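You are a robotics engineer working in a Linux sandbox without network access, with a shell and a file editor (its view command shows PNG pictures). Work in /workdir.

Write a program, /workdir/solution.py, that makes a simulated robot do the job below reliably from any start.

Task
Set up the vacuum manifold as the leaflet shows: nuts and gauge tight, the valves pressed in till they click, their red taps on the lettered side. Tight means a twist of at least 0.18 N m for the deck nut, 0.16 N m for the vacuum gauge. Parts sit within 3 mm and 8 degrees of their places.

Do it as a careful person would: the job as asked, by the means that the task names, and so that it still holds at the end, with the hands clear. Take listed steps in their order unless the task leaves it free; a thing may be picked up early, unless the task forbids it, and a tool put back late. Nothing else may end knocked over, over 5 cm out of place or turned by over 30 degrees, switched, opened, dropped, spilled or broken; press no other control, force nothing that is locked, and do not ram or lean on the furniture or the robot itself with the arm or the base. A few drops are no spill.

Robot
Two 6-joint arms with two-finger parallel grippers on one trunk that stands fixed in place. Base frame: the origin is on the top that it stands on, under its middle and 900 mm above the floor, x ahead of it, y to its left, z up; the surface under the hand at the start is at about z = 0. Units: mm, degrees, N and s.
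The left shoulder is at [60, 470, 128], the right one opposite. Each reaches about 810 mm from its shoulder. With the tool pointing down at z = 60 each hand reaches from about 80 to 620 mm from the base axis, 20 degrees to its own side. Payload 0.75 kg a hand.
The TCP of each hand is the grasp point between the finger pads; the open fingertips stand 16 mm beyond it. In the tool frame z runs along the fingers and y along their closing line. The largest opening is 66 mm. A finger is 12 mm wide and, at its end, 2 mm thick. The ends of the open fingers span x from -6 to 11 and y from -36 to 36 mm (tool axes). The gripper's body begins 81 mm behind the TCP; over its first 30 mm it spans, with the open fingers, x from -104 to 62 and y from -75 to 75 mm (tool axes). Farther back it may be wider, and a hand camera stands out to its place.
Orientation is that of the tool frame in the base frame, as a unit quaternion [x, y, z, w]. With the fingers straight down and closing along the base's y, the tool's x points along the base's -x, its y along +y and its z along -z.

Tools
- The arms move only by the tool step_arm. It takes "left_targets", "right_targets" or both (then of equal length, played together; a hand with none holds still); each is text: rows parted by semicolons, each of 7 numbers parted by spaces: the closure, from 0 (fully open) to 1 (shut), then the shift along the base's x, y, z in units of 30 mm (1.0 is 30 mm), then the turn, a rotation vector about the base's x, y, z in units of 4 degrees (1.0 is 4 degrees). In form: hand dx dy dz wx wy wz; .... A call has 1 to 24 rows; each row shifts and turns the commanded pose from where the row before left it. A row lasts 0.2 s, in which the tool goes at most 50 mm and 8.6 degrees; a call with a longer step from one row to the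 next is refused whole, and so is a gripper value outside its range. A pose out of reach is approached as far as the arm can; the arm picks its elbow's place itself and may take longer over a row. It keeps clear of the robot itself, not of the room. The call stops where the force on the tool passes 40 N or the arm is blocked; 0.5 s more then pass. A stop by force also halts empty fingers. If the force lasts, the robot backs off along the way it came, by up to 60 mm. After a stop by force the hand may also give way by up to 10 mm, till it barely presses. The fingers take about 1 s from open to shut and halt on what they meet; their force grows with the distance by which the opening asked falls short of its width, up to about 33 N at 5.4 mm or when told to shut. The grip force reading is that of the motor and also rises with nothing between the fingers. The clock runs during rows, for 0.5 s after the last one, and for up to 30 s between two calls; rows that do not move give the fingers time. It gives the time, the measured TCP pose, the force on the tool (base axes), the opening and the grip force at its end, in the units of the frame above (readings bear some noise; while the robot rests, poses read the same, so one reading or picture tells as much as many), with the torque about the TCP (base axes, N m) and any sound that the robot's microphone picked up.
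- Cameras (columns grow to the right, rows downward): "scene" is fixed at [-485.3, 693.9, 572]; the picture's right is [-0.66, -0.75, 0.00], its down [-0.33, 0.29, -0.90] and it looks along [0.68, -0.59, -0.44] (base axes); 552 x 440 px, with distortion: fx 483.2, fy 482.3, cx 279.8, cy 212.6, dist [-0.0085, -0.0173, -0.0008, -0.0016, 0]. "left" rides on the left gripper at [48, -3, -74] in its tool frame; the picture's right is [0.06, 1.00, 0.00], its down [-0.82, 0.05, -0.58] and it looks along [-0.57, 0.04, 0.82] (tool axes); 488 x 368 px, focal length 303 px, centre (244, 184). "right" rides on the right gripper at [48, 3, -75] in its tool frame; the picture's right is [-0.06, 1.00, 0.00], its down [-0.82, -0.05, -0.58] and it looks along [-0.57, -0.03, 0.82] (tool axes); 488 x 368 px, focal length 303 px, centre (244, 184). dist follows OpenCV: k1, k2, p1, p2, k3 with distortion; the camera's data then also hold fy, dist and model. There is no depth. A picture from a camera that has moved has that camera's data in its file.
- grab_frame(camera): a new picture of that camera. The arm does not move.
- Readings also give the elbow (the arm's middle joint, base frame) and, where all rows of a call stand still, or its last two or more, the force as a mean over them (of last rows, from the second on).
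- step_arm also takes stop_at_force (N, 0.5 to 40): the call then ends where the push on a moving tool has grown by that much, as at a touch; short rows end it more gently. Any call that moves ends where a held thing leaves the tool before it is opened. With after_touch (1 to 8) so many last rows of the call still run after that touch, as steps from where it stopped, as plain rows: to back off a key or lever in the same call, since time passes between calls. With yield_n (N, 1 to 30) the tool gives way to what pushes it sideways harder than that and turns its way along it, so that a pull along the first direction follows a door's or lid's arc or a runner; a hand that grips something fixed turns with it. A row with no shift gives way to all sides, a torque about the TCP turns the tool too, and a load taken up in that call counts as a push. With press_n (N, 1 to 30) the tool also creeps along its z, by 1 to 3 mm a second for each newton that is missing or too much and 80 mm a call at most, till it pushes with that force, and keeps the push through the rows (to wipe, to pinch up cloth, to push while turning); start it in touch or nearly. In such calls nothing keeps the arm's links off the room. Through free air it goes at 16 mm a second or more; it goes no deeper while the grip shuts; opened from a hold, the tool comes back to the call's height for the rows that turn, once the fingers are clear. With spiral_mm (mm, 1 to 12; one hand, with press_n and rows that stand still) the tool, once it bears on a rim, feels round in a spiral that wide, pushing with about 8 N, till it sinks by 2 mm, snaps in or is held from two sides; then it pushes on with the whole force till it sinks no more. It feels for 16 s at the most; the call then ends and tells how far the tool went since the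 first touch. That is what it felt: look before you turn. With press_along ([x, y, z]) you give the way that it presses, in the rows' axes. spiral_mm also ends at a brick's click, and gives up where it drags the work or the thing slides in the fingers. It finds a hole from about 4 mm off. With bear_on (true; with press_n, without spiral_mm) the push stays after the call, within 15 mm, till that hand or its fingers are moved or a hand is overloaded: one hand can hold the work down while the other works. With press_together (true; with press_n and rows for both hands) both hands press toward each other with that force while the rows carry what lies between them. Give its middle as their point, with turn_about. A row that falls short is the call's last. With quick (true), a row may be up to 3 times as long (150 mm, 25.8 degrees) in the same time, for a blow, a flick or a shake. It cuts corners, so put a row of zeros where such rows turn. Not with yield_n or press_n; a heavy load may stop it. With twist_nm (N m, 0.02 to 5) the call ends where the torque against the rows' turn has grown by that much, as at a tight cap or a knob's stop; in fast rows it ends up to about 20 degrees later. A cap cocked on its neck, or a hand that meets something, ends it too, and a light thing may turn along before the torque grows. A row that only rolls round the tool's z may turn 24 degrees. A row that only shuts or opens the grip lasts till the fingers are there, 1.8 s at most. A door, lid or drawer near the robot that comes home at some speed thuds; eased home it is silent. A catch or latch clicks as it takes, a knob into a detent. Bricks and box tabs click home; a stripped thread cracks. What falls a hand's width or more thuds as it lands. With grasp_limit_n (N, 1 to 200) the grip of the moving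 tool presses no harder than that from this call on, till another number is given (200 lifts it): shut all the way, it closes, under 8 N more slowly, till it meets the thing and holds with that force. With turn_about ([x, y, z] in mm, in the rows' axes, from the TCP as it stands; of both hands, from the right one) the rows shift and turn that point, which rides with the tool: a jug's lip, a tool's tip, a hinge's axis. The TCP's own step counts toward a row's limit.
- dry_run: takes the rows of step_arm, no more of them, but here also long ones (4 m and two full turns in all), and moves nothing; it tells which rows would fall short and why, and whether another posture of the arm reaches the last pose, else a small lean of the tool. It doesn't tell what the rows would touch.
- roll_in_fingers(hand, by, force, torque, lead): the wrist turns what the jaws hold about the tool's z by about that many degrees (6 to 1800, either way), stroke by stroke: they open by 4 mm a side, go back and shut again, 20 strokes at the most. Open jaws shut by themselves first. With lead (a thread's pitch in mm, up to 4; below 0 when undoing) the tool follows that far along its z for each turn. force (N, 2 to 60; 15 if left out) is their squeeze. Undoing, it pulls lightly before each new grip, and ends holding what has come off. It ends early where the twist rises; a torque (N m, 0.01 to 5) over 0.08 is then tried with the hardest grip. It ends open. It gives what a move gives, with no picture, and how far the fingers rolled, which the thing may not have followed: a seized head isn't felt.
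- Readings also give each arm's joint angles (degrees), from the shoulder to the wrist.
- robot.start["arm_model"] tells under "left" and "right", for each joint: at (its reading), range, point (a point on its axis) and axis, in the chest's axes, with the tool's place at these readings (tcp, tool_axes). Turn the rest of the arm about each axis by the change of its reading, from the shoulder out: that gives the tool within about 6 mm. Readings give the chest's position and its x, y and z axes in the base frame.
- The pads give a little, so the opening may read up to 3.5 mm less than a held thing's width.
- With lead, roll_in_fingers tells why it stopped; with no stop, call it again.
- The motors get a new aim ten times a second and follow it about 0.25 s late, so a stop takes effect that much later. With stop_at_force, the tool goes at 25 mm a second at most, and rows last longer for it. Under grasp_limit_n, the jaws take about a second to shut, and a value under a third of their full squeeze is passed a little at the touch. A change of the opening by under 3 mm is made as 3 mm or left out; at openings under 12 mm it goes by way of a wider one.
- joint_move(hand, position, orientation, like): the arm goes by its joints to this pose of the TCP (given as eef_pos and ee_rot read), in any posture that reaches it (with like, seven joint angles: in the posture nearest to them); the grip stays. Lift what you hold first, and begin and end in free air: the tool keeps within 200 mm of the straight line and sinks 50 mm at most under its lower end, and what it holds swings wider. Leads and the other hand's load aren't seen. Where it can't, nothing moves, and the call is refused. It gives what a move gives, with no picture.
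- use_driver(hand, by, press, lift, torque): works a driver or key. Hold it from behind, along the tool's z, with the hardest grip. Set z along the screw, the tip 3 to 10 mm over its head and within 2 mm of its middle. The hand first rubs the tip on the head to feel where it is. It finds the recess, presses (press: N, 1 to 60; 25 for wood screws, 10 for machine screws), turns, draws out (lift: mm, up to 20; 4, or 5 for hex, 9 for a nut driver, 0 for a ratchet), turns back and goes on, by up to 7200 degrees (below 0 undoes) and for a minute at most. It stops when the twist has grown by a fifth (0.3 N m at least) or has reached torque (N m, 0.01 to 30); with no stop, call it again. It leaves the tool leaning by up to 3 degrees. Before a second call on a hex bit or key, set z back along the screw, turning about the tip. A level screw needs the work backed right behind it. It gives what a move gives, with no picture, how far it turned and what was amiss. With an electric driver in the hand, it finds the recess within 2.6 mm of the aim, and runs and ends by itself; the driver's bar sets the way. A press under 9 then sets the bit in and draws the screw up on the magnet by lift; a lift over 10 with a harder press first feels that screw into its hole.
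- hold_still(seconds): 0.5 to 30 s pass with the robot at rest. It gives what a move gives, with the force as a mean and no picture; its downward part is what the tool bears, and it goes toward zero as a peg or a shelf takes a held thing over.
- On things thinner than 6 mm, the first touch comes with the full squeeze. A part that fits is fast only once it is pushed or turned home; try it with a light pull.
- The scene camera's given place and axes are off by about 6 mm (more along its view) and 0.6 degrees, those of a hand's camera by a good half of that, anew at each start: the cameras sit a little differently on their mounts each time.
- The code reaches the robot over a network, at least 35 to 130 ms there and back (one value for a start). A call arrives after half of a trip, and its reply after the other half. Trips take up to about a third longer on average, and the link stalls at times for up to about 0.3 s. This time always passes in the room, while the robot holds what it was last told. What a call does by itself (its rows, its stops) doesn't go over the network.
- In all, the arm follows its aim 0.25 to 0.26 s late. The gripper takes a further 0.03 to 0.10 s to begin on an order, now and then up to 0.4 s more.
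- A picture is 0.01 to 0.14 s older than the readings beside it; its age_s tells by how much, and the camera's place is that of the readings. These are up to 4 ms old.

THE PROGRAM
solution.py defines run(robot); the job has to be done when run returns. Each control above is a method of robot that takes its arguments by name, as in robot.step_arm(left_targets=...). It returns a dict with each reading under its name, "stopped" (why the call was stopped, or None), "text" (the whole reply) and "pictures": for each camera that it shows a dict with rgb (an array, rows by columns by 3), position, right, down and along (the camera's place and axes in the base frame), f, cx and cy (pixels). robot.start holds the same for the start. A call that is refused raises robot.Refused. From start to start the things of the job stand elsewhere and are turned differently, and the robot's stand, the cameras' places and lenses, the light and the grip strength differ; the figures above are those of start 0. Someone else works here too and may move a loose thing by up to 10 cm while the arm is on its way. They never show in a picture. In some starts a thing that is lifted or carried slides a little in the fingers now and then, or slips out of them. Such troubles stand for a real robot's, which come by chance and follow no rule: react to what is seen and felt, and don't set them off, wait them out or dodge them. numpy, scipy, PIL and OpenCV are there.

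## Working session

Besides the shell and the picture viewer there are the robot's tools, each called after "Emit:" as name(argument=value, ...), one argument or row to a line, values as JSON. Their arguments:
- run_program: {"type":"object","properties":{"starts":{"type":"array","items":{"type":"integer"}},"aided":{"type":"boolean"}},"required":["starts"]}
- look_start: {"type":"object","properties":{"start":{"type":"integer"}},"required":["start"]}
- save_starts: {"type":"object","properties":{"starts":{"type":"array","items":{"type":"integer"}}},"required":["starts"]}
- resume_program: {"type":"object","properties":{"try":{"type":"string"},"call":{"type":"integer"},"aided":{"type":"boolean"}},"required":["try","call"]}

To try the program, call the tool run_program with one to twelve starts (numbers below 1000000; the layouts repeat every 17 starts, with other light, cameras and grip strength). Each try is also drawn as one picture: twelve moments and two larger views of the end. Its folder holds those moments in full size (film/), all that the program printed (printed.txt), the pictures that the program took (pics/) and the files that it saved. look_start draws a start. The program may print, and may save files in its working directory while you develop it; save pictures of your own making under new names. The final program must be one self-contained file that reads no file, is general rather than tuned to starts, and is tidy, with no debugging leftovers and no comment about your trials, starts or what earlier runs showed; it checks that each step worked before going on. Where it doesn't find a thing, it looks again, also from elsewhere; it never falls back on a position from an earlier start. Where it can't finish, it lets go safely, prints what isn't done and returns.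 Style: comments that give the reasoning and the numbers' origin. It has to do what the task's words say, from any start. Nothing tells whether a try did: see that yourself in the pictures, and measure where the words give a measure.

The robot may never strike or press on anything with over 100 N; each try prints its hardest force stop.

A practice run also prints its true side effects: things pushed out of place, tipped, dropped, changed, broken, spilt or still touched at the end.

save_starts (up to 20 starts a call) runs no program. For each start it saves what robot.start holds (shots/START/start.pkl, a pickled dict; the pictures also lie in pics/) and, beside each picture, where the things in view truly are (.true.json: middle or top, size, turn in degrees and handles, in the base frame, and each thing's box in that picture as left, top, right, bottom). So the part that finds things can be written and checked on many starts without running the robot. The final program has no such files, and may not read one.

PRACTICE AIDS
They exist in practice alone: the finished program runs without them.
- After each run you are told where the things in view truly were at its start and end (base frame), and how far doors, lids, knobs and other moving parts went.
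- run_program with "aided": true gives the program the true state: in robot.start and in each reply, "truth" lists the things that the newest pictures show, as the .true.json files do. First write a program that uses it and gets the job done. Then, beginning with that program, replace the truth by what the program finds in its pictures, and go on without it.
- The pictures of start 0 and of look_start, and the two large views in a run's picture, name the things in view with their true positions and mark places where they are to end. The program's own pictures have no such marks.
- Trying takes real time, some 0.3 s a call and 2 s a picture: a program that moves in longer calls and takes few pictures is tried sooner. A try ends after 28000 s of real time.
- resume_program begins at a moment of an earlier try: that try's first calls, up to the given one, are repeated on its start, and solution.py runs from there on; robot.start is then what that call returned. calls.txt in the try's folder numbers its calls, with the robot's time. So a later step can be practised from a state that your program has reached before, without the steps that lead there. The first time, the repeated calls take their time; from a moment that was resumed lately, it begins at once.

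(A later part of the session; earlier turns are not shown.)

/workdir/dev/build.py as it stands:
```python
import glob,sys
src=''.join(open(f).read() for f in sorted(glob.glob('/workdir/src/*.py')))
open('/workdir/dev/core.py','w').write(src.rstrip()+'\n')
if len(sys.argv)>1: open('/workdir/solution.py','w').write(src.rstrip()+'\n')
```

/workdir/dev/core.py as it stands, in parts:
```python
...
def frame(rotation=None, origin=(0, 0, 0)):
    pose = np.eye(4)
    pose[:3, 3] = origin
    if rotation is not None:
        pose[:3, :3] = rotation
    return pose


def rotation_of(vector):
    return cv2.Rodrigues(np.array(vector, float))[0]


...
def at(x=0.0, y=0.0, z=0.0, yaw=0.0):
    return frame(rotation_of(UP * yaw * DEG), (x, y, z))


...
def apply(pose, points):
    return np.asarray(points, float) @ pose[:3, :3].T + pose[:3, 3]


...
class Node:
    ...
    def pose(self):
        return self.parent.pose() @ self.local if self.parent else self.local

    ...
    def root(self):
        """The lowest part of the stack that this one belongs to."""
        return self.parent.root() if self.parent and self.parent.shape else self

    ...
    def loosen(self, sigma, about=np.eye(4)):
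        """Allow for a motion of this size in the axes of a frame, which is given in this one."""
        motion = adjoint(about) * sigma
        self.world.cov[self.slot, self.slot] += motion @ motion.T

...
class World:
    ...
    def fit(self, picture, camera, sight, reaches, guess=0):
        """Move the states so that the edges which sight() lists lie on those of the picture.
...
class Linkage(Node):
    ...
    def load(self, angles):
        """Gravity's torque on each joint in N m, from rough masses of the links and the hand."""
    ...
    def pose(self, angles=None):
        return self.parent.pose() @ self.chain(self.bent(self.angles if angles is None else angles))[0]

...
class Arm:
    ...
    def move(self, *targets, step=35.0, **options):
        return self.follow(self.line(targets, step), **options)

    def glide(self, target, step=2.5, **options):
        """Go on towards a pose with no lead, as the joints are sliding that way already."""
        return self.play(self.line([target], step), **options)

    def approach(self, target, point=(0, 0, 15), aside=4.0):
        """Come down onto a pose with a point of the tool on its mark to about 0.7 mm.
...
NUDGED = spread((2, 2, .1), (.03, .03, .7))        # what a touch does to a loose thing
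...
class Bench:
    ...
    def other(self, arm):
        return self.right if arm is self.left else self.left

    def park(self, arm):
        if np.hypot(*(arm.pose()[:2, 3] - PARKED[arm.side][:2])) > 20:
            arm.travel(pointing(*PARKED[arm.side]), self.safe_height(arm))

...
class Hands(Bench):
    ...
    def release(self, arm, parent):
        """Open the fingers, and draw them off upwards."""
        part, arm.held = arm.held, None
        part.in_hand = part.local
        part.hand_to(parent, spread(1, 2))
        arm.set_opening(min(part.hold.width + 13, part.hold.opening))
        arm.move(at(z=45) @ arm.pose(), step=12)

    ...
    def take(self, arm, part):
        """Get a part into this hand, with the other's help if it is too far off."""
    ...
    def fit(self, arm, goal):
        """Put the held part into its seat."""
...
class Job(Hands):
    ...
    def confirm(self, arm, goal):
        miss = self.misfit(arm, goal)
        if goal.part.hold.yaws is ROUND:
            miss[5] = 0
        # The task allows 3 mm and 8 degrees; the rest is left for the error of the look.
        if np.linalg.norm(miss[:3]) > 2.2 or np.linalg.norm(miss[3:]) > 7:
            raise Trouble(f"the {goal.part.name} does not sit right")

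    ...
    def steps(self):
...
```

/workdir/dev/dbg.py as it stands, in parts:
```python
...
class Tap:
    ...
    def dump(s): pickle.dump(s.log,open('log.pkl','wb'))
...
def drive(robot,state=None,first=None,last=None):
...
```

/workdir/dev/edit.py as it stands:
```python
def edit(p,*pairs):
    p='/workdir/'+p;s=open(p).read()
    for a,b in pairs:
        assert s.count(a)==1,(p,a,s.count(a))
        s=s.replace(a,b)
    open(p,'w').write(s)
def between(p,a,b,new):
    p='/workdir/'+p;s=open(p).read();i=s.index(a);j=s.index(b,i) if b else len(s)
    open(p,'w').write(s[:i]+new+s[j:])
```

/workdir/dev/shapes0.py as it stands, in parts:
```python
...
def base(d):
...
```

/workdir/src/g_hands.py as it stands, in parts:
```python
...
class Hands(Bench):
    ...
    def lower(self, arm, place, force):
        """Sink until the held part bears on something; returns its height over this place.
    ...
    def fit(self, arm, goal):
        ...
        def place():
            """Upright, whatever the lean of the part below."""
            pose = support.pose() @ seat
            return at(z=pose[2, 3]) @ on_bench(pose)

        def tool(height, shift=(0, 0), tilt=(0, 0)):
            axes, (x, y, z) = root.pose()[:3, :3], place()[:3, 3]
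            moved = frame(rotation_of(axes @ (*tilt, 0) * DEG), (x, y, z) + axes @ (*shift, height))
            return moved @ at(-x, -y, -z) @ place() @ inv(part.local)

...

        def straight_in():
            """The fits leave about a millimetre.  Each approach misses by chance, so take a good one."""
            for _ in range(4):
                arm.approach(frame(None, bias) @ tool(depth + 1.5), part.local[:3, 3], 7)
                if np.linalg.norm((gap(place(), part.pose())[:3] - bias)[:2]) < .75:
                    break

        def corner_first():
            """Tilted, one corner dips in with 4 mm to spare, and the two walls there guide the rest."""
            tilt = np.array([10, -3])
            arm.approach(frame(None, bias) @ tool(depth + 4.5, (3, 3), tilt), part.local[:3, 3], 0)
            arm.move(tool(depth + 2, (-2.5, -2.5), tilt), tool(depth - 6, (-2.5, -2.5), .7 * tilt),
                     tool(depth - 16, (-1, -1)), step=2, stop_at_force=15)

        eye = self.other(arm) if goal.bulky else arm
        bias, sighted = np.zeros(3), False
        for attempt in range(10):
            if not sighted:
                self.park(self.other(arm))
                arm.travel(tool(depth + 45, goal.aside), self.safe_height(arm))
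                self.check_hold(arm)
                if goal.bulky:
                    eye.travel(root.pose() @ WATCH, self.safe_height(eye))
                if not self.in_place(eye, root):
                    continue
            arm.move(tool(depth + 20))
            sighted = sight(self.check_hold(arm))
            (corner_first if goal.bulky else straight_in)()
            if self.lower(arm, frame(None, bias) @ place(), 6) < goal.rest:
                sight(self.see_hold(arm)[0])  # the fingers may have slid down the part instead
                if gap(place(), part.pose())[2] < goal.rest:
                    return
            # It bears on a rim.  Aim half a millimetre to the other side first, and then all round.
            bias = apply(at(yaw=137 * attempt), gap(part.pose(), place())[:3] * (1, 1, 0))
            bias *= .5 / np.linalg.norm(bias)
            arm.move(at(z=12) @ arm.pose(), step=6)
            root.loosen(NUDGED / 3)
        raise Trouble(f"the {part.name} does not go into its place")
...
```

```bash
cd /workdir && sed -n '/===== waste trough/,/===== deck/p' runs/045_start66/log.txt | cut -c1-170 | head -110
```

```text
===== waste trough
17 t49 l look trough:0.71/500 frack:0.80/208 n2:0.76/59
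19 t52 l look trough:0.77/338 frack:0.79/194 n2:0.71/57
24 t58 l approach miss [-0.37  2.4  -3.41  0.38 -0.05  0.09]
25 t60 l stop_a=12 tips [ 193.29 -133.     28.99] F [-1.7  7.7  2.2] Tz -0.03 j6 16 w 36.0  
27 t61 l PICKED waste trough w 11.2 heading -91 lean 21
29 t63 l hold waste trough:162/183 0.89 in tool [16.17 -0.07 45.61] tilt 20.4 w 11.2
31 t69 l hold waste trough:156/183 0.84 in tool [16.22 -0.05 45.49] tilt 20.4 w 11.2
33 t73 r look base:0.85/637 vrack:0.71/290 trough:0.59/273 deck:0.94/123
35 t75 l hold waste trough:147/183 0.85 in tool [16.21 -0.   45.57] tilt 20.4 w 11.2
36 t73 r look base:0.90/578 vrack:0.70/288 trough:0.60/276 deck:0.93/121
41 t83 l approach miss [-0.14 -0.62  0.81 -0.19 -0.05  0.22]
42 t84 l stop_a=15 tips [186.43 149.68  96.52] F [-1.4 -2.9 -0.6] Tz 0.2 j6 -122 w 11.2 row 4: F  
43 t86 l stop_a=6 tips [188.04 149.34  94.42] F [ 1.2 -0.1 -2.1] Tz -0.12 j6 -120 w 11.2 row 5: F  
44 t87 l stop_a=6 tips [188.06 149.29  94.31] F [ 0.7  1.5 -0.9] Tz -0.08 j6 -119 w 11.2 row 4: F  
44 t87 l lower -> height 47.6 miss [ 3.69 -3.26]
47 t90 l hold waste trough:159/185 0.91 in tool [16.11  0.4  45.59] tilt 20.3 w 11.2
48 t73 r look base:0.88/583 vrack:0.72/279 trough:0.57/281 deck:0.96/126
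53 t97 l approach miss [ 0.3   0.05  0.44 -0.12 -0.04  0.06]
54 t99 l stop_a=15 tips [184.81 149.26  97.19] F [-1.7 -2.2  1.3] Tz 0.21 j6 -123 w 11.2 row 6: F  
55 t101 l stop_a=6 tips [186.27 148.48  93.4 ] F [ 1.5  1.7 -2.4] Tz -0.2 j6 -121 w 11.4 row 6: F  
56 t103 l stop_a=6 tips [186.12 148.35  93.19] F [ 1.1  2.2 -1.1] Tz -0.17 j6 -121 w 11.4 row 5: F  
56 t103 l lower -> height 46.5 miss [ 2.32 -4.35]
59 t106 l hold waste trough:152/190 0.86 in tool [15.5   0.77 45.8 ] tilt 19.4 w 11.2
60 t73 r look base:0.89/583 trough:0.59/280 vrack:0.69/277 deck:0.88/123
65 t113 l approach miss [-0.25 -0.49 -0.49 -0.01  0.03 -0.03]
66 t114 l stop_a=15 tips [186.37 149.92  96.68] F [-1.7 -3.9  1.9] Tz 0.26 j6 -122 w 11.2 row 4: F  
67 t116 l stop_a=6 tips [188.36 149.2   93.56] F [ 1.9 -1.1 -1.3] Tz -0.12 j6 -120 w 11.6 row 5: F  
68 t117 l stop_a=6 tips [188.33 149.23  93.74] F [ 0.2 -0.6  2.1] Tz 0.11 j6 -120 w 11.6 row 4: F  
68 t117 l lower -> height 47.2 miss [ 4.55 -2.51]
71 t120 l hold waste trough:167/193 0.88 in tool [15.02  1.21 45.85] tilt 18.8 w 11.2
72 t73 r look base:0.89/574 trough:0.64/278 vrack:0.73/286 deck:0.92/125
77 t128 l approach miss [ 0.21 -0.12  0.57 -0.07 -0.17 -0.09]
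78 t129 l stop_a=15 tips [186.19 149.95  97.03] F [-1.8 -4.4  2.3] Tz 0.3 j6 -121 w 11.2 row 5: F  
79 t131 l stop_a=6 tips [188.15 149.06  93.26] F [ 1.7 -3.3 -1. ] Tz -0.04 j6 -119 w 11.7 row 5: F  
80 t132 l stop_a=6 tips [188.   149.3   93.73] F [ 0.7 -2.7  0.1] Tz -0.05 j6 -119 w 11.6 row 4: F  
80 t132 l lower -> height 47.3 miss [ 3.48 -3.28]
83 t135 l hold waste trough:159/202 0.80 in tool [14.22  0.6  46.1 ] tilt 17.4 w 11.2
84 t73 r look base:0.91/583 vrack:0.72/290 trough:0.61/273 deck:0.92/125
89 t143 l approach miss [-0.    0.61  0.82 -0.29 -0.06 -0.01]
90 t144 l stop_a=15 tips [183.69 149.42  96.43] F [-0.7 -2.4  1.7] Tz 0.25 j6 -120 w 11.2 row 5: F  
91 t146 l stop_a=6 tips [184.73 148.23  93.63] F [ 0.6 -0.4 -1.7] Tz -0.06 j6 -118 w 11.4 row 6: F  
92 t148 l stop_a=6 tips [184.78 148.02  93.24] F [ 0.4 -2.1  0.4] Tz 0.06 j6 -118 w 11.4 row 4: F  
92 t148 l lower -> height 47.0 miss [ 1.3 -4.1]
95 t150 l hold waste trough:167/203 0.86 in tool [13.8   0.84 46.25] tilt 16.9 w 11.2
96 t73 r look base:0.87/574 vrack:0.73/294 trough:0.61/283 deck:0.89/125
101 t158 l approach miss [-0.37 -1.15  0.81 -0.1  -0.06 -0.14]
102 t159 l stop_a=15 tips [185.65 149.81  95.94] F [ 0.8  1.7 -0.9] Tz 0.09 j6 -119 w 11.2 row 5: F  
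103 t161 l stop_a=6 tips [186.65 149.51  94.48] F [ 1.   0.1 -3.6] Tz -0.11 j6 -118 w 11.4 row 5: F  
104 t162 l stop_a=6 tips [185.87 149.16  94.34] F [ 0.   3.1 -1.3] Tz -0.12 j6 -117 w 11.2 row 4: F  
104 t162 l lower -> height 48.0 miss [ 1.45 -2.32]
107 t165 l hold waste trough:174/204 0.89 in tool [13.47  0.85 46.31] tilt 16.3 w 11.2
108 t73 r look base:0.87/576 vrack:0.74/293 trough:0.66/280 deck:0.82/126
113 t172 l approach miss [-0.12 -0.4   0.37 -0.2  -0.07 -0.06]
114 t174 l stop_a=15 tips [186.23 150.34  96.59] F [-0.8  1.6  0. ] Tz -0.02 j6 -119 w 11.2 row 4: F  
115 t175 l stop_a=6 tips [186.54 149.58  94.91] F [ 0.   1.8 -2.4] Tz -0.15 j6 -118 w 11.2 row 4: F  
116 t177 l stop_a=6 tips [186.48 149.47  94.77] F [-0.5  1.5 -0.2] Tz 0.07 j6 -118 w 11.2 row 4: F  
116 t177 l lower -> height 48.6 miss [ 2.85 -3.06]
119 t179 l hold waste trough:170/205 0.87 in tool [13.28  0.89 46.36] tilt 16.1 w 11.2
120 t73 r look base:0.90/574 vrack:0.75/301 trough:0.62/278 deck:0.82/124
125 t187 l approach miss [-0.04 -0.21 -0.06 -0.16 -0.01 -0.08]
126 t188 l stop_a=15 tips [185.45 150.26  95.85] F [-0.3  1.  -1.1] Tz 0.11 j6 -119 w 11.2 row 4: F  
127 t190 l stop_a=6 tips [185.67 149.63  94.69] F [ 0.5  3.3 -3.5] Tz -0.16 j6 -118 w 11.2 row 4: F  
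128 t191 l stop_a=6 tips [185.81 149.65  94.56] F [-1.1  1.2 -0.8] Tz 0.1 j6 -118 w 11.2 row 4: F  
128 t191 l lower -> height 48.5 miss [ 2.59 -1.74]
131 t194 l hold waste trough:175/206 0.88 in tool [13.08  0.99 46.43] tilt 15.8 w 11.2
132 t73 r look base:0.89/573 vrack:0.73/302 trough:0.65/274 deck:0.83/124
137 t201 l approach miss [ 0.09 -0.16  0.31 -0.38 -0.08  0.09]
138 t203 l stop_a=15 tips [186.42 150.59  96.25] F [-1.  -2.9  0.8] Tz 0.24 j6 -119 w 11.2 row 5: F  
139 t204 l stop_a=6 tips [188.37 150.41  94.42] F [ 0.6 -2.2 -1.1] Tz -0.04 j6 -117 w 11.4 row 5: F  
140 t206 l stop_a=6 tips [188.32 150.45  94.35] F [ 1.3 -4.5 -1.2] Tz 0.09 j6 -116 w 11.4 row 5: F  
140 t206 l lower -> height 48.2 miss [ 3.9  -1.54]
143 t209 l hold waste trough:175/213 0.87 in tool [12.71  0.29 46.62] tilt 15.1 w 11.2
144 t73 r look base:0.91/573 vrack:0.76/299 trough:0.63/274 deck:0.85/123
149 t216 l approach miss [ 0.03  0.38 -0.17 -0.01 -0.1  -0.06]
150 t217 l stop_a=15 tips [185.62 150.15  95.55] F [-0.6 -5.   1.1] Tz 0.28 j6 -117 w 11.2 row 4: F  
151 t219 l stop_a=6 tips [187.16 149.67  92.63] F [ 2.1 -0.1 -1.3] Tz -0.05 j6 -115 w 11.4 row 6: F  
152 t220 l stop_a=6 tips [186.98 149.58  92.75] F [ 1.1 -0.8 -0.5] Tz 0.06 j6 -114 w 11.4 row 4: F  
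152 t220 l lower -> height 46.6 miss [ 3.33 -2.65]
waste trough: the waste trough does not go into its place BACKOFF insist:1758 > lay:1668 > fit:1562
157 t229 l hold waste trough:178/213 0.87 in tool [12.23  0.37 46.59] tilt 14.3 w 11.2
159 t232 r look base:0.88/605 trough:0.56/272
161 t235 l hold waste trough:171/213 0.86 in tool [12.22  0.41 46.62] tilt 14.3 w 11.2
162 t232 r look base:0.79/576 vrack:0.70/311 trough:0.63/278 deck:0.85/127
167 t242 l approach miss [ 0.3   0.63 -0.05 -0.17 -0.13  0.06]
168 t244 l stop_a=15 tips [186.29 150.55  96.39] F [-0.6  2.5 -0.4] Tz -0.05 j6 -118 w 11.2 row 5: F  
169 t245 l stop_a=6 tips [186.86 150.01  94.82] F [ 0.4  0.8 -3.3] Tz -0.06 j6 -116 w 11.2 row 4: F  
170 t247 l stop_a=6 tips [186.77 149.93  94.58] F [ 1.2  3.  -2.3] Tz -0.14 j6 -116 w 11.2 row 4: F  
170 t247 l lower -> height 48.7 miss [ 3.15 -2.46]
173 t250 l hold waste trough:177/213 0.87 in tool [12.01  0.64 46.69] tilt 14.0 w 11.2
174 t232 r look base:0.78/578 vrack:0.66/309 trough:0.61/283 deck:0.79/127
179 t257 l approach miss [ 0.3   0.31 -0.8   0.14 -0.13 -0.01]
180 t259 l stop_a=15 tips [185.7  149.92  94.88] F [-2.  -4.   3.7] Tz 0.25 j6 -117 w 11.2 row 4: F  
181 t261 l stop_a=6 tips [187.24 148.36  89.24] F [0.1 0.1 0.1] Tz 0.03 j6 -114 w 11.7 row 7: F  
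182 t262 l stop_a=6 tips [187.63 148.13  89.27] F [ 0.1  1.  -0.9] Tz -0.03 j6 -114 w 11.7 row 3: F  
182 t262 l lower -> height 43.3 miss [ 3.75 -4.39]
185 t265 l hold waste trough:171/219 0.78 in tool [ 9.67  1.1  46.85] tilt 10.5 w 11.2
186 t232 r look base:0.82/581 vrack:0.65/309 trough:0.63/284 deck:0.82/125
191 t272 l approach miss [ 0.04 -0.35 -0.14 -0.11  0.01 -0.3 ]
192 t274 l stop_a=15 tips [185.18 149.96  94.89] F [-0.1  3.  -1.7] Tz -0.03 j6 -113 w 11.2 row 5: F  
193 t275 l stop_a=6 tips [185.7  149.66  93.64] F [ 1.1  2.6 -2.5] Tz -0.1 j6 -112 w 11.4 row 4: F  
194 t277 l stop_a=6 tips [184.68 149.16  92.81] F [-0.7 -0.1  0.4] Tz -0.07 j6 -112 w 11.4 row 4: F  
194 t277 l lower -> height 47.5 miss [ 1.1  -1.92]
197 t279 l hold waste trough:183/219 0.88 in tool [ 9.41  1.4  46.8 ] tilt 10.1 w 11.2
198 t232 r look base:0.81/580 vrack:0.64/308 trough:0.64/275 deck:0.82/125
203 t287 l approach miss [-0.92 -0.61  0.02 -0.08  0.15 -0.33]
204 t289 l stop_a=15 tips [186.7  151.05  95.64] F [ 0.5  5.7 -1.8] Tz -0.08 j6 -113 w 11.2 row 5: F  
205 t290 l stop_a=6 tips [187.01 151.06  95.26] F [ 1.1  3.7 -4.4] Tz -0.05 j6 -112 w 11.2 row 3: F  
206 t291 l stop_a=6 tips [186.39 150.63  95.02] F [-1.   3.7 -1.6] Tz -0.11 j6 -112 w 11.2 row 3: F  
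206 t291 l lower -> height 49.9 miss [ 2.71 -1.53]
```

```bash
cd /workdir && cat dev/v.py dev/show.py; grep -n -B2 -A2 "passed\|40 N" runs/045_start6[234]/log.txt | cut -c1-220 | head -40
```

```text
# v.py cols scale run/name ... : montage of overlays
import sys,cv2,numpy as np,glob
cols=int(sys.argv[1]);sc=float(sys.argv[2]);ims=[];run=None
for a in sys.argv[3:]:
    if 'start' in a: run=a;continue
    if a[0]=='p': f=glob.glob(f'/workdir/runs/{run}/pics/{int(a[1:]):03d}_*.png')[0];im=cv2.resize(cv2.imread(f)[::-1,::-1],None,fx=2,fy=2,interpolation=cv2.INTER_CUBIC)
    else:
        n=int(a.rstrip('hfs'));im=cv2.imread(f'/workdir/runs/{run}/o{n:04d}{a[len(str(n)):]}.jpg')
    im=cv2.resize(im,None,fx=sc,fy=sc,interpolation=cv2.INTER_AREA);cv2.putText(im,run[-8:]+' '+a,(5,18),0,.6,(0,255,255),2);ims.append(im)
while len(ims)%cols: ims.append(ims[0]*0)
cv2.imwrite('/workdir/dev/m.png',np.vstack([np.hstack(ims[i:i+cols]) for i in range(0,len(ims),cols)]))
import pickle,sys,numpy as np
log=pickle.load(open('/workdir/runs/'+sys.argv[1]+'/log.pkl','rb'));side=sys.argv[4] if len(sys.argv)>4 else 'left'
for i in range(int(sys.argv[2]),min(int(sys.argv[3])+1,len(log))):
    n,kw,r=log[i]
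    rows=kw.get(side+'_targets')
    s=''
    if rows:
        R=np.array([[float(v) for v in x.split()] for x in rows.split(';')]);s='%d rows c%.2f d %s w %s'%(len(R),R[0,0],(R[:,1:4].sum(0)*30).round(1),(R[:,4:].sum(0)*4).round(1))
    print(i,n,s,{k:v for k,v in kw.items() if 'targets' not in k and k!='press_along'},'->','t',r.get('time'),r.get(side+'_eef_pos'),r.get(side+'_wrist_force'),r.get(side+'_gripper_width'),(r.get('stopped') or '')[:50],[l for l in r['text'].split('\n') if 'heard' in l or 'press' in l])
runs/045_start62/log.txt-42-56 t105 r look base:0.72/462 trough:0.61/274 vrack:0.67/154 deck:0.90/65
runs/045_start62/log.txt-43-61 t116 l approach miss [-0.55 -0.97  0.39 -0.17  0.09 -0.33]
runs/045_start62/log.txt:44:62 t118 l stop_a=15 tips [266.78 115.28  88.45] F [ 0.1 -1.9 -0.3] Tz 0.07 j6 -99 w 11.1 row 7: F passed its limit at 40 N (the readings are from aft stops so far: 1, the hardest at 40 N
runs/045_start62/log.txt:45:63 t119 l stop_a=6 tips [268.46 116.04  81.21] F [ 0.4  1.7 -2.6] Tz -0.14 j6 -97 w 11.1 row 6: F  stops so far: 1, the hardest at 40 N
runs/045_start62/log.txt:46:64 t120 l stop_a=6 tips [268.45 115.99  82.05] F [ 0.8  2.8 -1.3] Tz -0.09 j6 -96 w 11.1 row 3: F  stops so far: 1, the hardest at 40 N
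runs/045_start62/log.txt-47-64 t120 l lower -> height 37.9 miss [-0.53  1.13]
runs/045_start62/log.txt-48-67 t123 l hold waste trough:175/229 0.80 in tool [12.88 -0.11 44.27] tilt 19.5 w 11.1
runs/045_start62/log.txt-49-68 t105 r look base:0.70/456 trough:0.64/281 vrack:0.69/190 deck:0.88/72
runs/045_start62/log.txt-50-73 t131 l approach miss [-0.23 -0.62  0.31 -0.2  -0.2  -0.23]
runs/045_start62/log.txt:51:74 t136 l stop_a=15 tips [271.05 115.71  67.1 ] F [ 0.8 -2.8 -0.2] Tz 0.01 j6 -83 w 11.1  stops so far: 1, the hardest at 40 N
runs/045_start62/log.txt:52:75 t139 l stop_a=6 tips [272.26 116.1   46.36] F [-0.7  2.  -2. ] Tz -0.07 j6 -85 w 11.1 row 13: F  stops so far: 1, the hardest at 40 N
runs/045_start62/log.txt-53-75 t139 l lower -> height 2.2 miss [-1.1   2.26]
runs/045_start62/log.txt-54-76 t139 l hold waste trough:72/88 0.92 in tool [11.41  0.49 45.37] tilt 14.7 w 11.1
--
runs/045_start62/log.txt-61-86 t153 l look deck:1.00/382 vrack:1.00/50
runs/045_start62/log.txt-62-91 t159 l approach miss [-1.11 -0.77 -1.29 -0.21  0.12  0.14]
runs/045_start62/log.txt:63:92 t161 l stop_a=12 tips [342.99 375.71   3.81] F [-0.2 -0.3  3.3] Tz 0.0 j6 -28 w 65.6  stops so far: 1, the hardest at 40 N
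runs/045_start62/log.txt-64-94 t163 l PICKED deck w 57.5 heading 8 lean 0
runs/045_start62/log.txt-65-96 t165 l hold deck:359/371 0.96 in tool [ 3.47 -0.   20.37] tilt 0.1 w 57.5
--
runs/045_start62/log.txt-70-111 t184 l approach miss [ 0.96 -0.4   0.49 -0.33 -0.17  0.16]
runs/045_start62/log.txt-71-116 t189 l approach miss [-0.2  -0.57  1.98 -0.16 -0.09 -0.1 ]
runs/045_start62/log.txt:72:117 t193 l stop_a=6 tips [269.67 108.89  63.67] F [ 0.1  1.5 -0.9] Tz 0.0 j6 25 w 57.5 row 15: F  stops so far: 1, the hardest at 40 N
runs/045_start62/log.txt-73-117 t193 l lower -> height 0.2 miss [-0.18 -0.87]
runs/045_start62/log.txt-74-118 t193 l hold deck:354/361 0.97 in tool [ 3.61 -0.03 20.23] tilt 0.9 w 57.5
--
runs/045_start62/log.txt-80-127 t208 r look n1:0.86/135
runs/045_start62/log.txt-81-132 t214 r approach miss [-0.49  0.32  0.22  0.2  -0.16 -0.15]
runs/045_start62/log.txt:82:133 t216 r stop_a=12 tips [ 386.01 -263.69    2.49] F [2.7 1.  4.5] Tz -0.01 j6 32 w 46.2  stops so far: 1, the hardest at 40 N
runs/045_start62/log.txt-83-135 t218 r PICKED nut 1 w 24.3 heading -1 lean 0
runs/045_start62/log.txt-84-135 t218 r set down at (170.0 0.0 0.0 yaw 70.0 tilt 0.0)
runs/045_start62/log.txt-85-137 t221 r hold nut 1:79/93 0.88 in tool [ 2.31 -0.05 20.34] tilt 1.3 w 24.3
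runs/045_start62/log.txt-86-139 t226 r hold nut 1:86/93 0.90 in tool [ 2.23 -0.07 20.22] tilt 2.2 w 24.3
runs/045_start62/log.txt:87:140 t229 r stop_a=6 tips [172.57   1.76   2.76] F [ 0.2 -4.5 -1.5] Tz -0.02 j6 6 w 24.3 row 8: F  stops so far: 1, the hardest at 40 N
runs/045_start62/log.txt-88-140 t229 r lower -> height -0.4 miss [ 1.84 -0.45]
runs/045_start62/log.txt-89-143 t232 r look base:0.95/205 n1:0.73/127
--
runs/045_start62/log.txt-91-149 t244 l look n1:0.89/132 base:0.79/97 frack:1.00/47
runs/045_start62/log.txt-92-154 t250 l approach miss [ 0.4  -0.05  0.84 -0.03  0.04  0.27]
runs/045_start62/log.txt:93:155 t252 l stop_a=12 tips [173.07  -3.82   3.85] F [ 2.  -1.5  3.8] Tz 0.04 j6 -13 w 45.9  stops so far: 1, the hardest at 40 N
```

```bash
cd /workdir && sed -n '/===== waste trough/,/===== deck/p' runs/045_start66/log.txt | cut -c1-150 | tail -32; python dev/v.py 2 .8 045_start66 36 48 132 35h
```

```text
306 t419 l approach miss [-0.29  0.69 -0.08 -0.05 -0.08 -0.32]
307 t421 l stop_a=15 tips [185.11 150.18  94.07] F [-0.2 -0.5  1.2] Tz 0.01 j6 -108 w 11.2 row 5: F  
308 t423 l stop_a=6 tips [185.69 150.23  93.26] F [ 0.9  3.4 -3.4] Tz -0.03 j6 -107 w 11.4 row 4: F  
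309 t424 l stop_a=6 tips [185.33 149.92  93.26] F [-0.8  2.7 -1.4] Tz -0.03 j6 -106 w 11.4 row 3: F  
309 t424 l lower -> height 48.5 miss [ 2.69 -1.96]
312 t427 l hold waste trough:182/229 0.85 in tool [ 6.43  1.26 47.04] tilt 5.7 w 11.2
313 t393 r look base:0.88/568 vrack:0.71/313 trough:0.64/282 deck:0.94/128
318 t434 l approach miss [-0.31 -0.47  0.56 -0.22 -0.13 -0.18]
319 t436 l stop_a=15 tips [184.78 149.98  93.94] F [-0.4 -0.5  0.8] Tz 0.06 j6 -108 w 11.2 row 6: F  
320 t438 l stop_a=6 tips [184.78 149.38  93.03] F [ 0.8  2.6 -1.2] Tz -0.05 j6 -107 w 11.4 row 4: F  
321 t439 l stop_a=6 tips [184.46 149.28  93.1 ] F [-1.1  1.4 -0.7] Tz 0.06 j6 -106 w 11.4 row 4: F  
321 t439 l lower -> height 48.6 miss [ 1.38 -1.96]
324 t442 l hold waste trough:180/230 0.85 in tool [ 6.08  1.44 46.99] tilt 5.3 w 11.2
325 t393 r look base:0.88/577 vrack:0.73/316 trough:0.63/284 deck:0.94/128
330 t449 l approach miss [ 0.98  0.16 -0.44  0.11 -0.06  0.32]
331 t451 l stop_a=15 tips [185.17 150.4   94.61] F [-0.2  1.1  0.3] Tz -0.04 j6 -107 w 11.2 row 6: F  
332 t453 l stop_a=6 tips [185.39 150.5   94.55] F [-0.1  3.1 -1.4] Tz -0.06 j6 -107 w 11.4 row 3: F  
333 t454 l stop_a=6 tips [184.97 150.26  94.42] F [-1.1  2.5 -1.4] Tz -0.07 j6 -106 w 11.4 row 3: F  
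333 t454 l lower -> height 50.0 miss [ 1.84 -1.7 ]
336 t457 l hold waste trough:180/226 0.84 in tool [ 5.75  1.42 46.67] tilt 4.0 w 11.2
337 t393 r look base:0.86/582 vrack:0.71/314 trough:0.62/279 deck:0.96/127
342 t464 l approach miss [ 0.    0.15  0.21 -0.18 -0.11 -0.23]
343 t469 l stop_a=15 tips [186.3  149.26  68.82] F [ 2.  -7.7  1.4] Tz 0.09 j6 -93 w 11.2  
344 t472 l stop_a=6 tips [187.36 149.28  55.16] F [-0.5  0.4 -3.8] Tz 0.04 j6 -93 w 11.2 row 10: F  
345 t473 l stop_a=6 tips [187.36 149.15  54.76] F [ 0.7 -1.   0.3] Tz 0.0 j6 -93 w 11.2 row 4: F  
345 t473 l lower -> height 11.0 miss [-0.83 -2.48]
346 t473 l hold waste trough:105/146 0.82 in tool [ 2.98  1.48 46.35] tilt 2.5 w 11.2
347 t393 r look base:0.79/695 vrack:0.70/316 trough:0.57/239 deck:0.95/127
350 t477 l look base:0.96/380
350 t477 l SEAT waste trough:330/427 0.75 [-0.23 -0.05  0.77  0.11  0.   -0.16] base (194.5 119.7 -0.2 yaw -72.5 tilt 0.4)
== state wastetrough call 350
===== deck
```

View /workdir/dev/m.png

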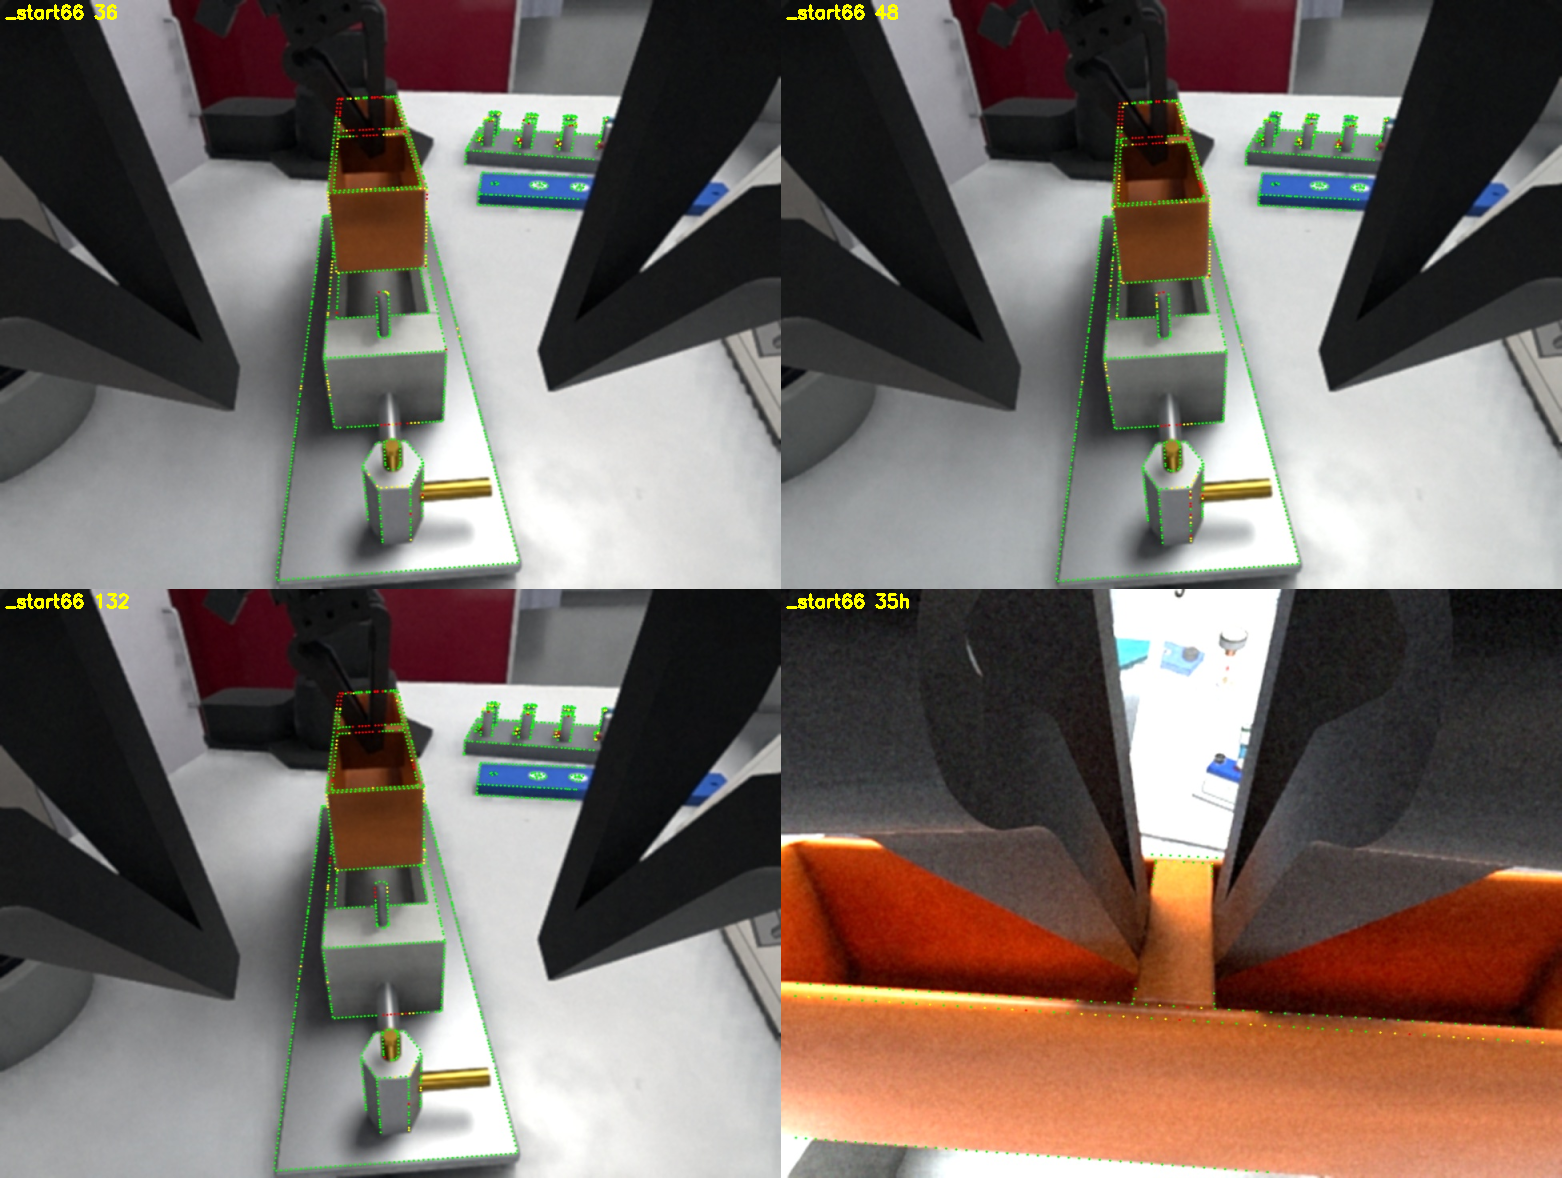

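```bash
cd /workdir && for s in 59 60 61 62 63 64 65; do echo "--- $s"; sed -n '/===== waste trough/,/===== deck/p' runs/045_start$s/log.txt | grep -E "stop_a=15|lower|SEAT|BACK" | cut -c1-135; done; python - <<'E'
import pickle
log=pickle.load(open('/workdir/runs/045_start66/log.pkl','rb'))
for i in (41,42,43):
    print(log[i][1]);print('\n'.join(l for l in log[i][2]['text'].split('\n') if not l.startswith(('right','chest'))))
E
```

```text
--- 59
42 t93 l stop_a=15 tips [265.32 149.74  64.06] F [ 2.6 -0.1 -2.5] Tz -0.02 j6 -62 w 11.2  
43 t96 l lower -> height 1.1 miss [ 0.48 -0.92]
48 t101 l SEAT waste trough:372/399 0.86 [ 1.27 -0.63  0.51  0.09  0.57  0.18] base (254.4 119.4 -0.1 yaw -105.3 tilt 0.2)
--- 60
40 t86 r lower -> height 0.2 miss [-0.47  1.15]
72 t136 l stop_a=15 tips [200.71 163.55  89.83] F [-0.4 -0.8 -0.7] Tz 0.05 j6 -121 w 11.0 row 7: F  
74 t139 l lower -> height 45.4 miss [ 2.12 -0.88]
84 t153 l stop_a=15 tips [196.97 159.48  74.4 ] F [0.1 0.1 0. ] Tz -0.04 j6 -114 w 11.2 row 13: F  
86 t155 l lower -> height 32.7 miss [-4.48 -4.35]
96 t171 l stop_a=15 tips [200.5  163.31  64.72] F [ 1.9 -2.5 -0.3] Tz 0.01 j6 -82 w 11.2  
97 t174 l lower -> height 0.4 miss [-0.51  0.74]
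102 t179 l SEAT waste trough:299/383 0.79 [-0.29  0.13  0.66 -0.18  0.05 -0.23] base (214.5 136.1 0.0 yaw -65.6 tilt 0.1)
--- 61
waste trough: the waste trough is out of the left arm's reach BACKOFF insist:1758 > lay:1667 > take:1478 > pick:1344
43 t100 r lower -> height -0.3 miss [1.17 4.08]
75 t146 l stop_a=15 tips [231.15 117.31  88.91] F [ 0.   0.9 -1.8] Tz -0.15 j6 -101 w 11.0 row 5: F  
77 t150 l lower -> height 35.7 miss [-0.56  0.41]
87 t164 l stop_a=15 tips [234.45 120.34  63.79] F [ 0.5 -3.2 -1.7] Tz -0.02 j6 -80 w 11.2  
89 t168 l lower -> height 11.7 miss [-1.57  1.48]
94 t172 l SEAT waste trough:423/472 0.87 [ 0.56 -0.85  0.28  0.24  0.18  0.06] base (237.7 88.3 0.2 yaw -84.4 tilt 0.0)
--- 62
30 t70 r lower -> height -0.4 miss [0.3  3.56]
62 t118 l stop_a=15 tips [266.78 115.28  88.45] F [ 0.1 -1.9 -0.3] Tz 0.07 j6 -99 w 11.1 row 7: F passed its limit at 40 N (the reading
64 t120 l lower -> height 37.9 miss [-0.53  1.13]
74 t136 l stop_a=15 tips [271.05 115.71  67.1 ] F [ 0.8 -2.8 -0.2] Tz 0.01 j6 -83 w 11.1  stops so far: 1, the hardest at 40 N
75 t139 l lower -> height 2.2 miss [-1.1   2.26]
80 t143 l SEAT waste trough:358/417 0.84 [-0.9   0.56  0.35  0.36  0.26  0.34] base (272.9 84.4 0.0 yaw -85.7 tilt 0.1)
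--- 63
32 t73 r lower -> height -0.3 miss [0.12 3.55]
64 t121 l stop_a=15 tips [198.48 126.64  85.6 ] F [-0.8  0.8 -0.7] Tz -0.03 j6 -121 w 11.1 row 6: F  
65 t126 l lower -> height 0.3 miss [-0.44  0.08]
70 t130 l SEAT waste trough:361/396 0.87 [-0.73 -0.46  0.33  0.16  0.14  0.26] base (214.2 97.2 0.0 yaw -69.0 tilt 0.0)
--- 64
43 t88 l stop_a=15 tips [217.03 165.59  71.3 ] F [-0.7  2.3 -4.1] Tz -0.07 j6 -93 w 11.2  head pan, tilt: [10.3, 61.9]
45 t91 l lower -> height 22.4 miss [-1.99  0.45]
55 t103 l stop_a=15 tips [212.01 168.1   90.91] F [-0.7 -0.8 -1.4] Tz 0.11 j6 -98 w 11.2 row 6: F passed its limit at 40 N (the reading
58 t108 l lower -> height 26.6 miss [-0.49  2.05]
68 t123 l stop_a=15 tips [217.43 169.22  70.17] F [-1.2 -0.1 -3.4] Tz -0.09 j6 -81 w 11.2  head pan, tilt: [10.3, 61.9] | stops so far:
70 t128 l lower -> height 2.3 miss [-0.65 -0.19]
75 t132 l SEAT waste trough:380/469 0.79 [ 0.7   0.4   0.78 -0.64  0.32 -0.07] base (220.3 137.2 0.1 yaw -81.1 tilt 0.0)
--- 65
34 t79 r lower -> height -0.4 miss [1.19 1.91]
66 t127 l stop_a=15 tips [263.89 129.13  63.54] F [-0.3  0.  -3.7] Tz -0.06 j6 -77 w 11.2  
67 t131 l lower -> height 1.9 miss [ 0.5  -1.09]
72 t136 l SEAT waste trough:354/425 0.83 [ 1.07  0.9   0.47  1.91 -0.02 -0.01] base (259.0 98.2 -0.0 yaw -93.7 tilt 0.1)
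{'left_targets': '1.00000 0.00981 0.01435 -0.06679 0.02836 -0.00177 -0.01502'}
time: 82.7
left_eef_pos: [175.5, 147.4, 109.1]
left_ee_rot: [-0.169, 0.949, -0.001, 0.265]
left_wrist_force: [-0.3, -0.7, 2.6]
left_wrist_torque: [0.23, 0.03, 0.14]
left_gripper_width: 11.2
left_gripper_force: 29.6
left_joint angles: [87.5, 3.3, 0.0, 115.2, -32.8, 69.3, 121.6]
left_elbow: [63.0, 393.0, 423.9]
left joints allow a turn about the tool's z of: [290.0, -50.0]
{'left_targets': '1.00000 -0.07417 0.10415 0.08488 -0.12709 -0.00542 -0.00250;1.00000 -0.06432 0.00075 -0.03710 -0.05017 0.05458 -0.02472;1.00000 -0.04446 0.02847 -0.02301 0.01067 0.00365 -0.01037;1.00000 -0.04445 0.02848 -0.02301 0.01068 0.00365 -0.01037;1.00000 -0.04445 0.02848 -0.02300 0.01068 0.00365 -0.01036;1.00000 0.07255 0.04717 -0.42213 0.53199 0.21673 -0.01423;1.00000 0.02176 0.00144 -0.06233 -0.00271 0.19538 0.00560;1.00000 0.02179 0.00146 -0.06232 -0.00270 0.19529 0.00562;1.00000 0.02182 0.00147 -0.06232 -0.00268 0.19520 0.00565;1.00000 0.05383 -0.20472 0.10355 -0.26348 0.23993 0.00497;1.00000 0.04135 -0.00502 -0.04385 -0.00389 0.25614 0.00273;1.00000 0.04145 -0.00490 -0.04393 -0.00375 0.25598 0.00280;1.00000 0.04156 -0.00478 -0.04402 -0.00359 0.25583 0.00288;1.00000 0.04165 -0.00466 -0.04411 -0.00343 0.25569 0.00295;1.00000 0.04174 -0.00453 -0.04422 -0.00325 0.25556 0.00302;1.00000 0.04181 -0.00439 -0.04432 -0.00306 0.25545 0.00309;1.00000 0.00000 0.00000 0.00000 0.00000 0.00000 0.00000;1.00000 -0.02182 0.09932 0.12158 -0.05704 -0.05940 0.01558', 'stop_at_force': 15}
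time: 84.2
left_eef_pos: [174.6, 147.6, 107.5]
left_ee_rot: [-0.162, 0.949, -0.007, 0.269]
left_wrist_force: [-1.4, -2.9, -0.6]
left_wrist_torque: [0.14, -0.17, 0.2]
left_gripper_width: 11.2
left_gripper_force: 30.0
left_joint angles: [87.9, 3.0, 0.0, 116.1, -33.6, 68.3, 122.1]
left_elbow: [62.9, 394.9, 423.9]
left joints allow a turn about the tool's z of: [290.0, -50.0]
stopped in row 4 (left hand): the force on the tool changed by as much as was asked; the commanded pose now lies on the row's line, as far along as the tool got
{'left_targets': '1.00000 0.00883 0.00418 -0.08016 0.00738 0.11355 0.00627;1.00000 0.00886 0.00420 -0.08017 0.00739 0.11348 0.00628;1.00000 0.00887 0.00421 -0.08017 0.00740 0.11346 0.00629;1.00000 0.00888 0.00422 -0.08017 0.00741 0.11344 0.00629;1.00000 0.00888 0.00424 -0.08018 0.00742 0.11341 0.00629;1.00000 0.00889 0.00425 -0.08018 0.00743 0.11339 0.00630;1.00000 0.00890 0.00426 -0.08018 0.00744 0.11337 0.00630;1.00000 0.00891 0.00428 -0.08018 0.00745 0.11334 0.00630;1.00000 0.00892 0.00429 -0.08019 0.00747 0.11332 0.00631;1.00000 0.00893 0.00431 -0.08019 0.00748 0.11330 0.00631;1.00000 0.00893 0.00432 -0.08019 0.00749 0.11327 0.00632;1.00000 0.00894 0.00434 -0.08019 0.00751 0.11325 0.00632;1.00000 0.00895 0.00436 -0.08020 0.00752 0.11323 0.00633;1.00000 0.00896 0.00437 -0.08020 0.00754 0.11320 0.00634;1.00000 0.00897 0.00439 -0.08020 0.00755 0.11318 0.00634;1.00000 0.00897 0.00441 -0.08021 0.00757 0.11315 0.00635;1.00000 0.00898 0.00442 -0.08021 0.00758 0.11313 0.00636;1.00000 0.00899 0.00444 -0.08021 0.00760 0.11310 0.00636;1.00000 0.00900 0.00446 -0.08022 0.00762 0.11308 0.00637;1.00000 0.00900 0.00448 -0.08022 0.00764 0.11305 0.00638;1.00000 0.00901 0.00450 -0.08023 0.00766 0.11303 0.00639;1.00000 0.00902 0.00452 -0.08023 0.00768 0.11301 0.00639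;1.00000 0.00902 0.00454 -0.08023 0.00770 0.11298 0.00640;1.00000 0.00903 0.00456 -0.08024 0.00772 0.11296 0.00641', 'stop_at_force': 6}
time: 85.8
left_eef_pos: [176.7, 147.2, 105.7]
left_ee_rot: [-0.161, 0.953, -0.006, 0.255]
left_wrist_force: [1.2, -0.1, -2.1]
left_wrist_torque: [-0.3, -0.06, -0.12]
left_gripper_width: 11.2
left_gripper_force: 30.1
left_joint angles: [86.8, 3.0, 0.0, 115.9, -32.1, 67.6, 120.2]
left_elbow: [64.1, 394.9, 424.9]
left joints allow a turn about the tool's z of: [290.0, -50.0]
stopped in row 5 (left hand): the force on the tool changed by as much as was asked; the commanded pose now lies on the row's line, as far along as the tool got
```

```bash
cd /workdir && cat dev/edit.py && cp -r src src_bak45 && python - <<'E'
import sys; sys.path.insert(0,'dev')
from edit import *
edit('src/g_hands.py',
('''        def tool(height, shift=(0, 0), tilt=(0, 0)):
            axes, (x, y, z) = root.pose()[:3, :3], place()[:3, 3]
            moved = frame(rotation_of(axes @ (*tilt, 0) * DEG), (x, y, z) + axes @ (*shift, height))
''','''        def tool(height, shift=(0, 0), tilt=0):
            axes, (x, y, z) = root.pose()[:3, :3], place()[:3, 3]
            moved = frame(rotation_of(axes[:, 1] * tilt * DEG), (x, y, z) + axes @ (*shift, height))
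'''))
between('src/g_hands.py','        def straight_in():','        eye = self.other(arm) if goal.bulky','''        def poise(target, mark):
            """The fits leave about a millimetre.  Each approach misses by chance, so take a good one."""
            target = frame(None, bias) @ target
            for _ in range(4):
                arm.approach(target, mark, 7)
                if np.linalg.norm(apply(arm.pose() - target, mark)[:2]) < .75:
                    break

        def straight_in():
            poise(tool(depth + 1.5), part.local[:3, 3])
            return self.lower(arm, frame(None, bias) @ place(), 6)

        def end_first():
            """Tilted, the watched end dips in with 4 mm to spare, and its wall then guides the other.

            The slant is steep enough for all joints to slide on as they do; the walls rub a little.
            """
            poise(tool(depth + 7.5, (-3, 0), 4), apply(inv(tool(0)) @ root.pose() @ goal.seat, (88, 0, 0)))
            if arm.glide(frame(None, bias) @ tool(depth - 9, (3.5, 0), 4), stop_at_force=14):
                return self.lower(arm, place(), 14)
            return depth

''')
edit('src/g_hands.py',
('''            (corner_first if goal.bulky else straight_in)()
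            if self.lower(arm, frame(None, bias) @ place(), 6) < goal.rest:
''','''            if (end_first if goal.bulky else straight_in)() < goal.rest:
'''))
E
sed -n '/def fit/,/def misfit/p' src/g_hands.py | tail -32
```

```text
def edit(p,*pairs):
    p='/workdir/'+p;s=open(p).read()
    for a,b in pairs:
        assert s.count(a)==1,(p,a,s.count(a))
        s=s.replace(a,b)
    open(p,'w').write(s)
def between(p,a,b,new):
    p='/workdir/'+p;s=open(p).read();i=s.index(a);j=s.index(b,i) if b else len(s)
    open(p,'w').write(s[:i]+new+s[j:])
            The slant is steep enough for all joints to slide on as they do; the walls rub a little.
            """
            poise(tool(depth + 7.5, (-3, 0), 4), apply(inv(tool(0)) @ root.pose() @ goal.seat, (88, 0, 0)))
            if arm.glide(frame(None, bias) @ tool(depth - 9, (3.5, 0), 4), stop_at_force=14):
                return self.lower(arm, place(), 14)
            return depth

        eye = self.other(arm) if goal.bulky else arm
        bias, sighted = np.zeros(3), False
        for attempt in range(10):
            if not sighted:
                self.park(self.other(arm))
                arm.travel(tool(depth + 45, goal.aside), self.safe_height(arm))
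                self.check_hold(arm)
                if goal.bulky:
                    eye.travel(root.pose() @ WATCH, self.safe_height(eye))
                if not self.in_place(eye, root):
                    continue
            arm.move(tool(depth + 20))
            sighted = sight(self.check_hold(arm))
            if (end_first if goal.bulky else straight_in)() < goal.rest:
                sight(self.see_hold(arm)[0])  # the fingers may have slid down the part instead
                if gap(place(), part.pose())[2] < goal.rest:
                    return
            # It bears on a rim.  Aim half a millimetre to the other side first, and then all round.
            bias = apply(at(yaw=137 * attempt), gap(part.pose(), place())[:3] * (1, 1, 0))
            bias *= .5 / np.linalg.norm(bias)
            arm.move(at(z=12) @ arm.pose(), step=6)
            root.loosen(NUDGED / 3)
        raise Trouble(f"the {part.name} does not go into its place")

    def misfit(self, arm, goal):
```

```bash
cd /workdir && python dev/build.py && cat > solution.py <<'E'
import sys; sys.path.insert(0,'/workdir/dev')
from dbg import *
def run(robot):
    sys.stdout=open('log.txt','w',buffering=1)
    t,b=drive(robot,last='survey')
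    goal=b.steps()[1][1].args[0]
    try:
        print('===== trough')
        b.take(b.left,goal.part)
        for k in range(4):
            print('===== fit',k)
            b.fit(b.left,goal)
            if k<3:
                b.left.move(at(z=70)@b.left.pose(),step=8);b.base.loosen(NUDGED*3)
                b.park(b.right)
        b.release(b.left,b.base);b.confirm(b.left,goal)
    except Trouble as e: print('TROUBLE',e)
    t.dump()
E
```

```text
(no output)
```

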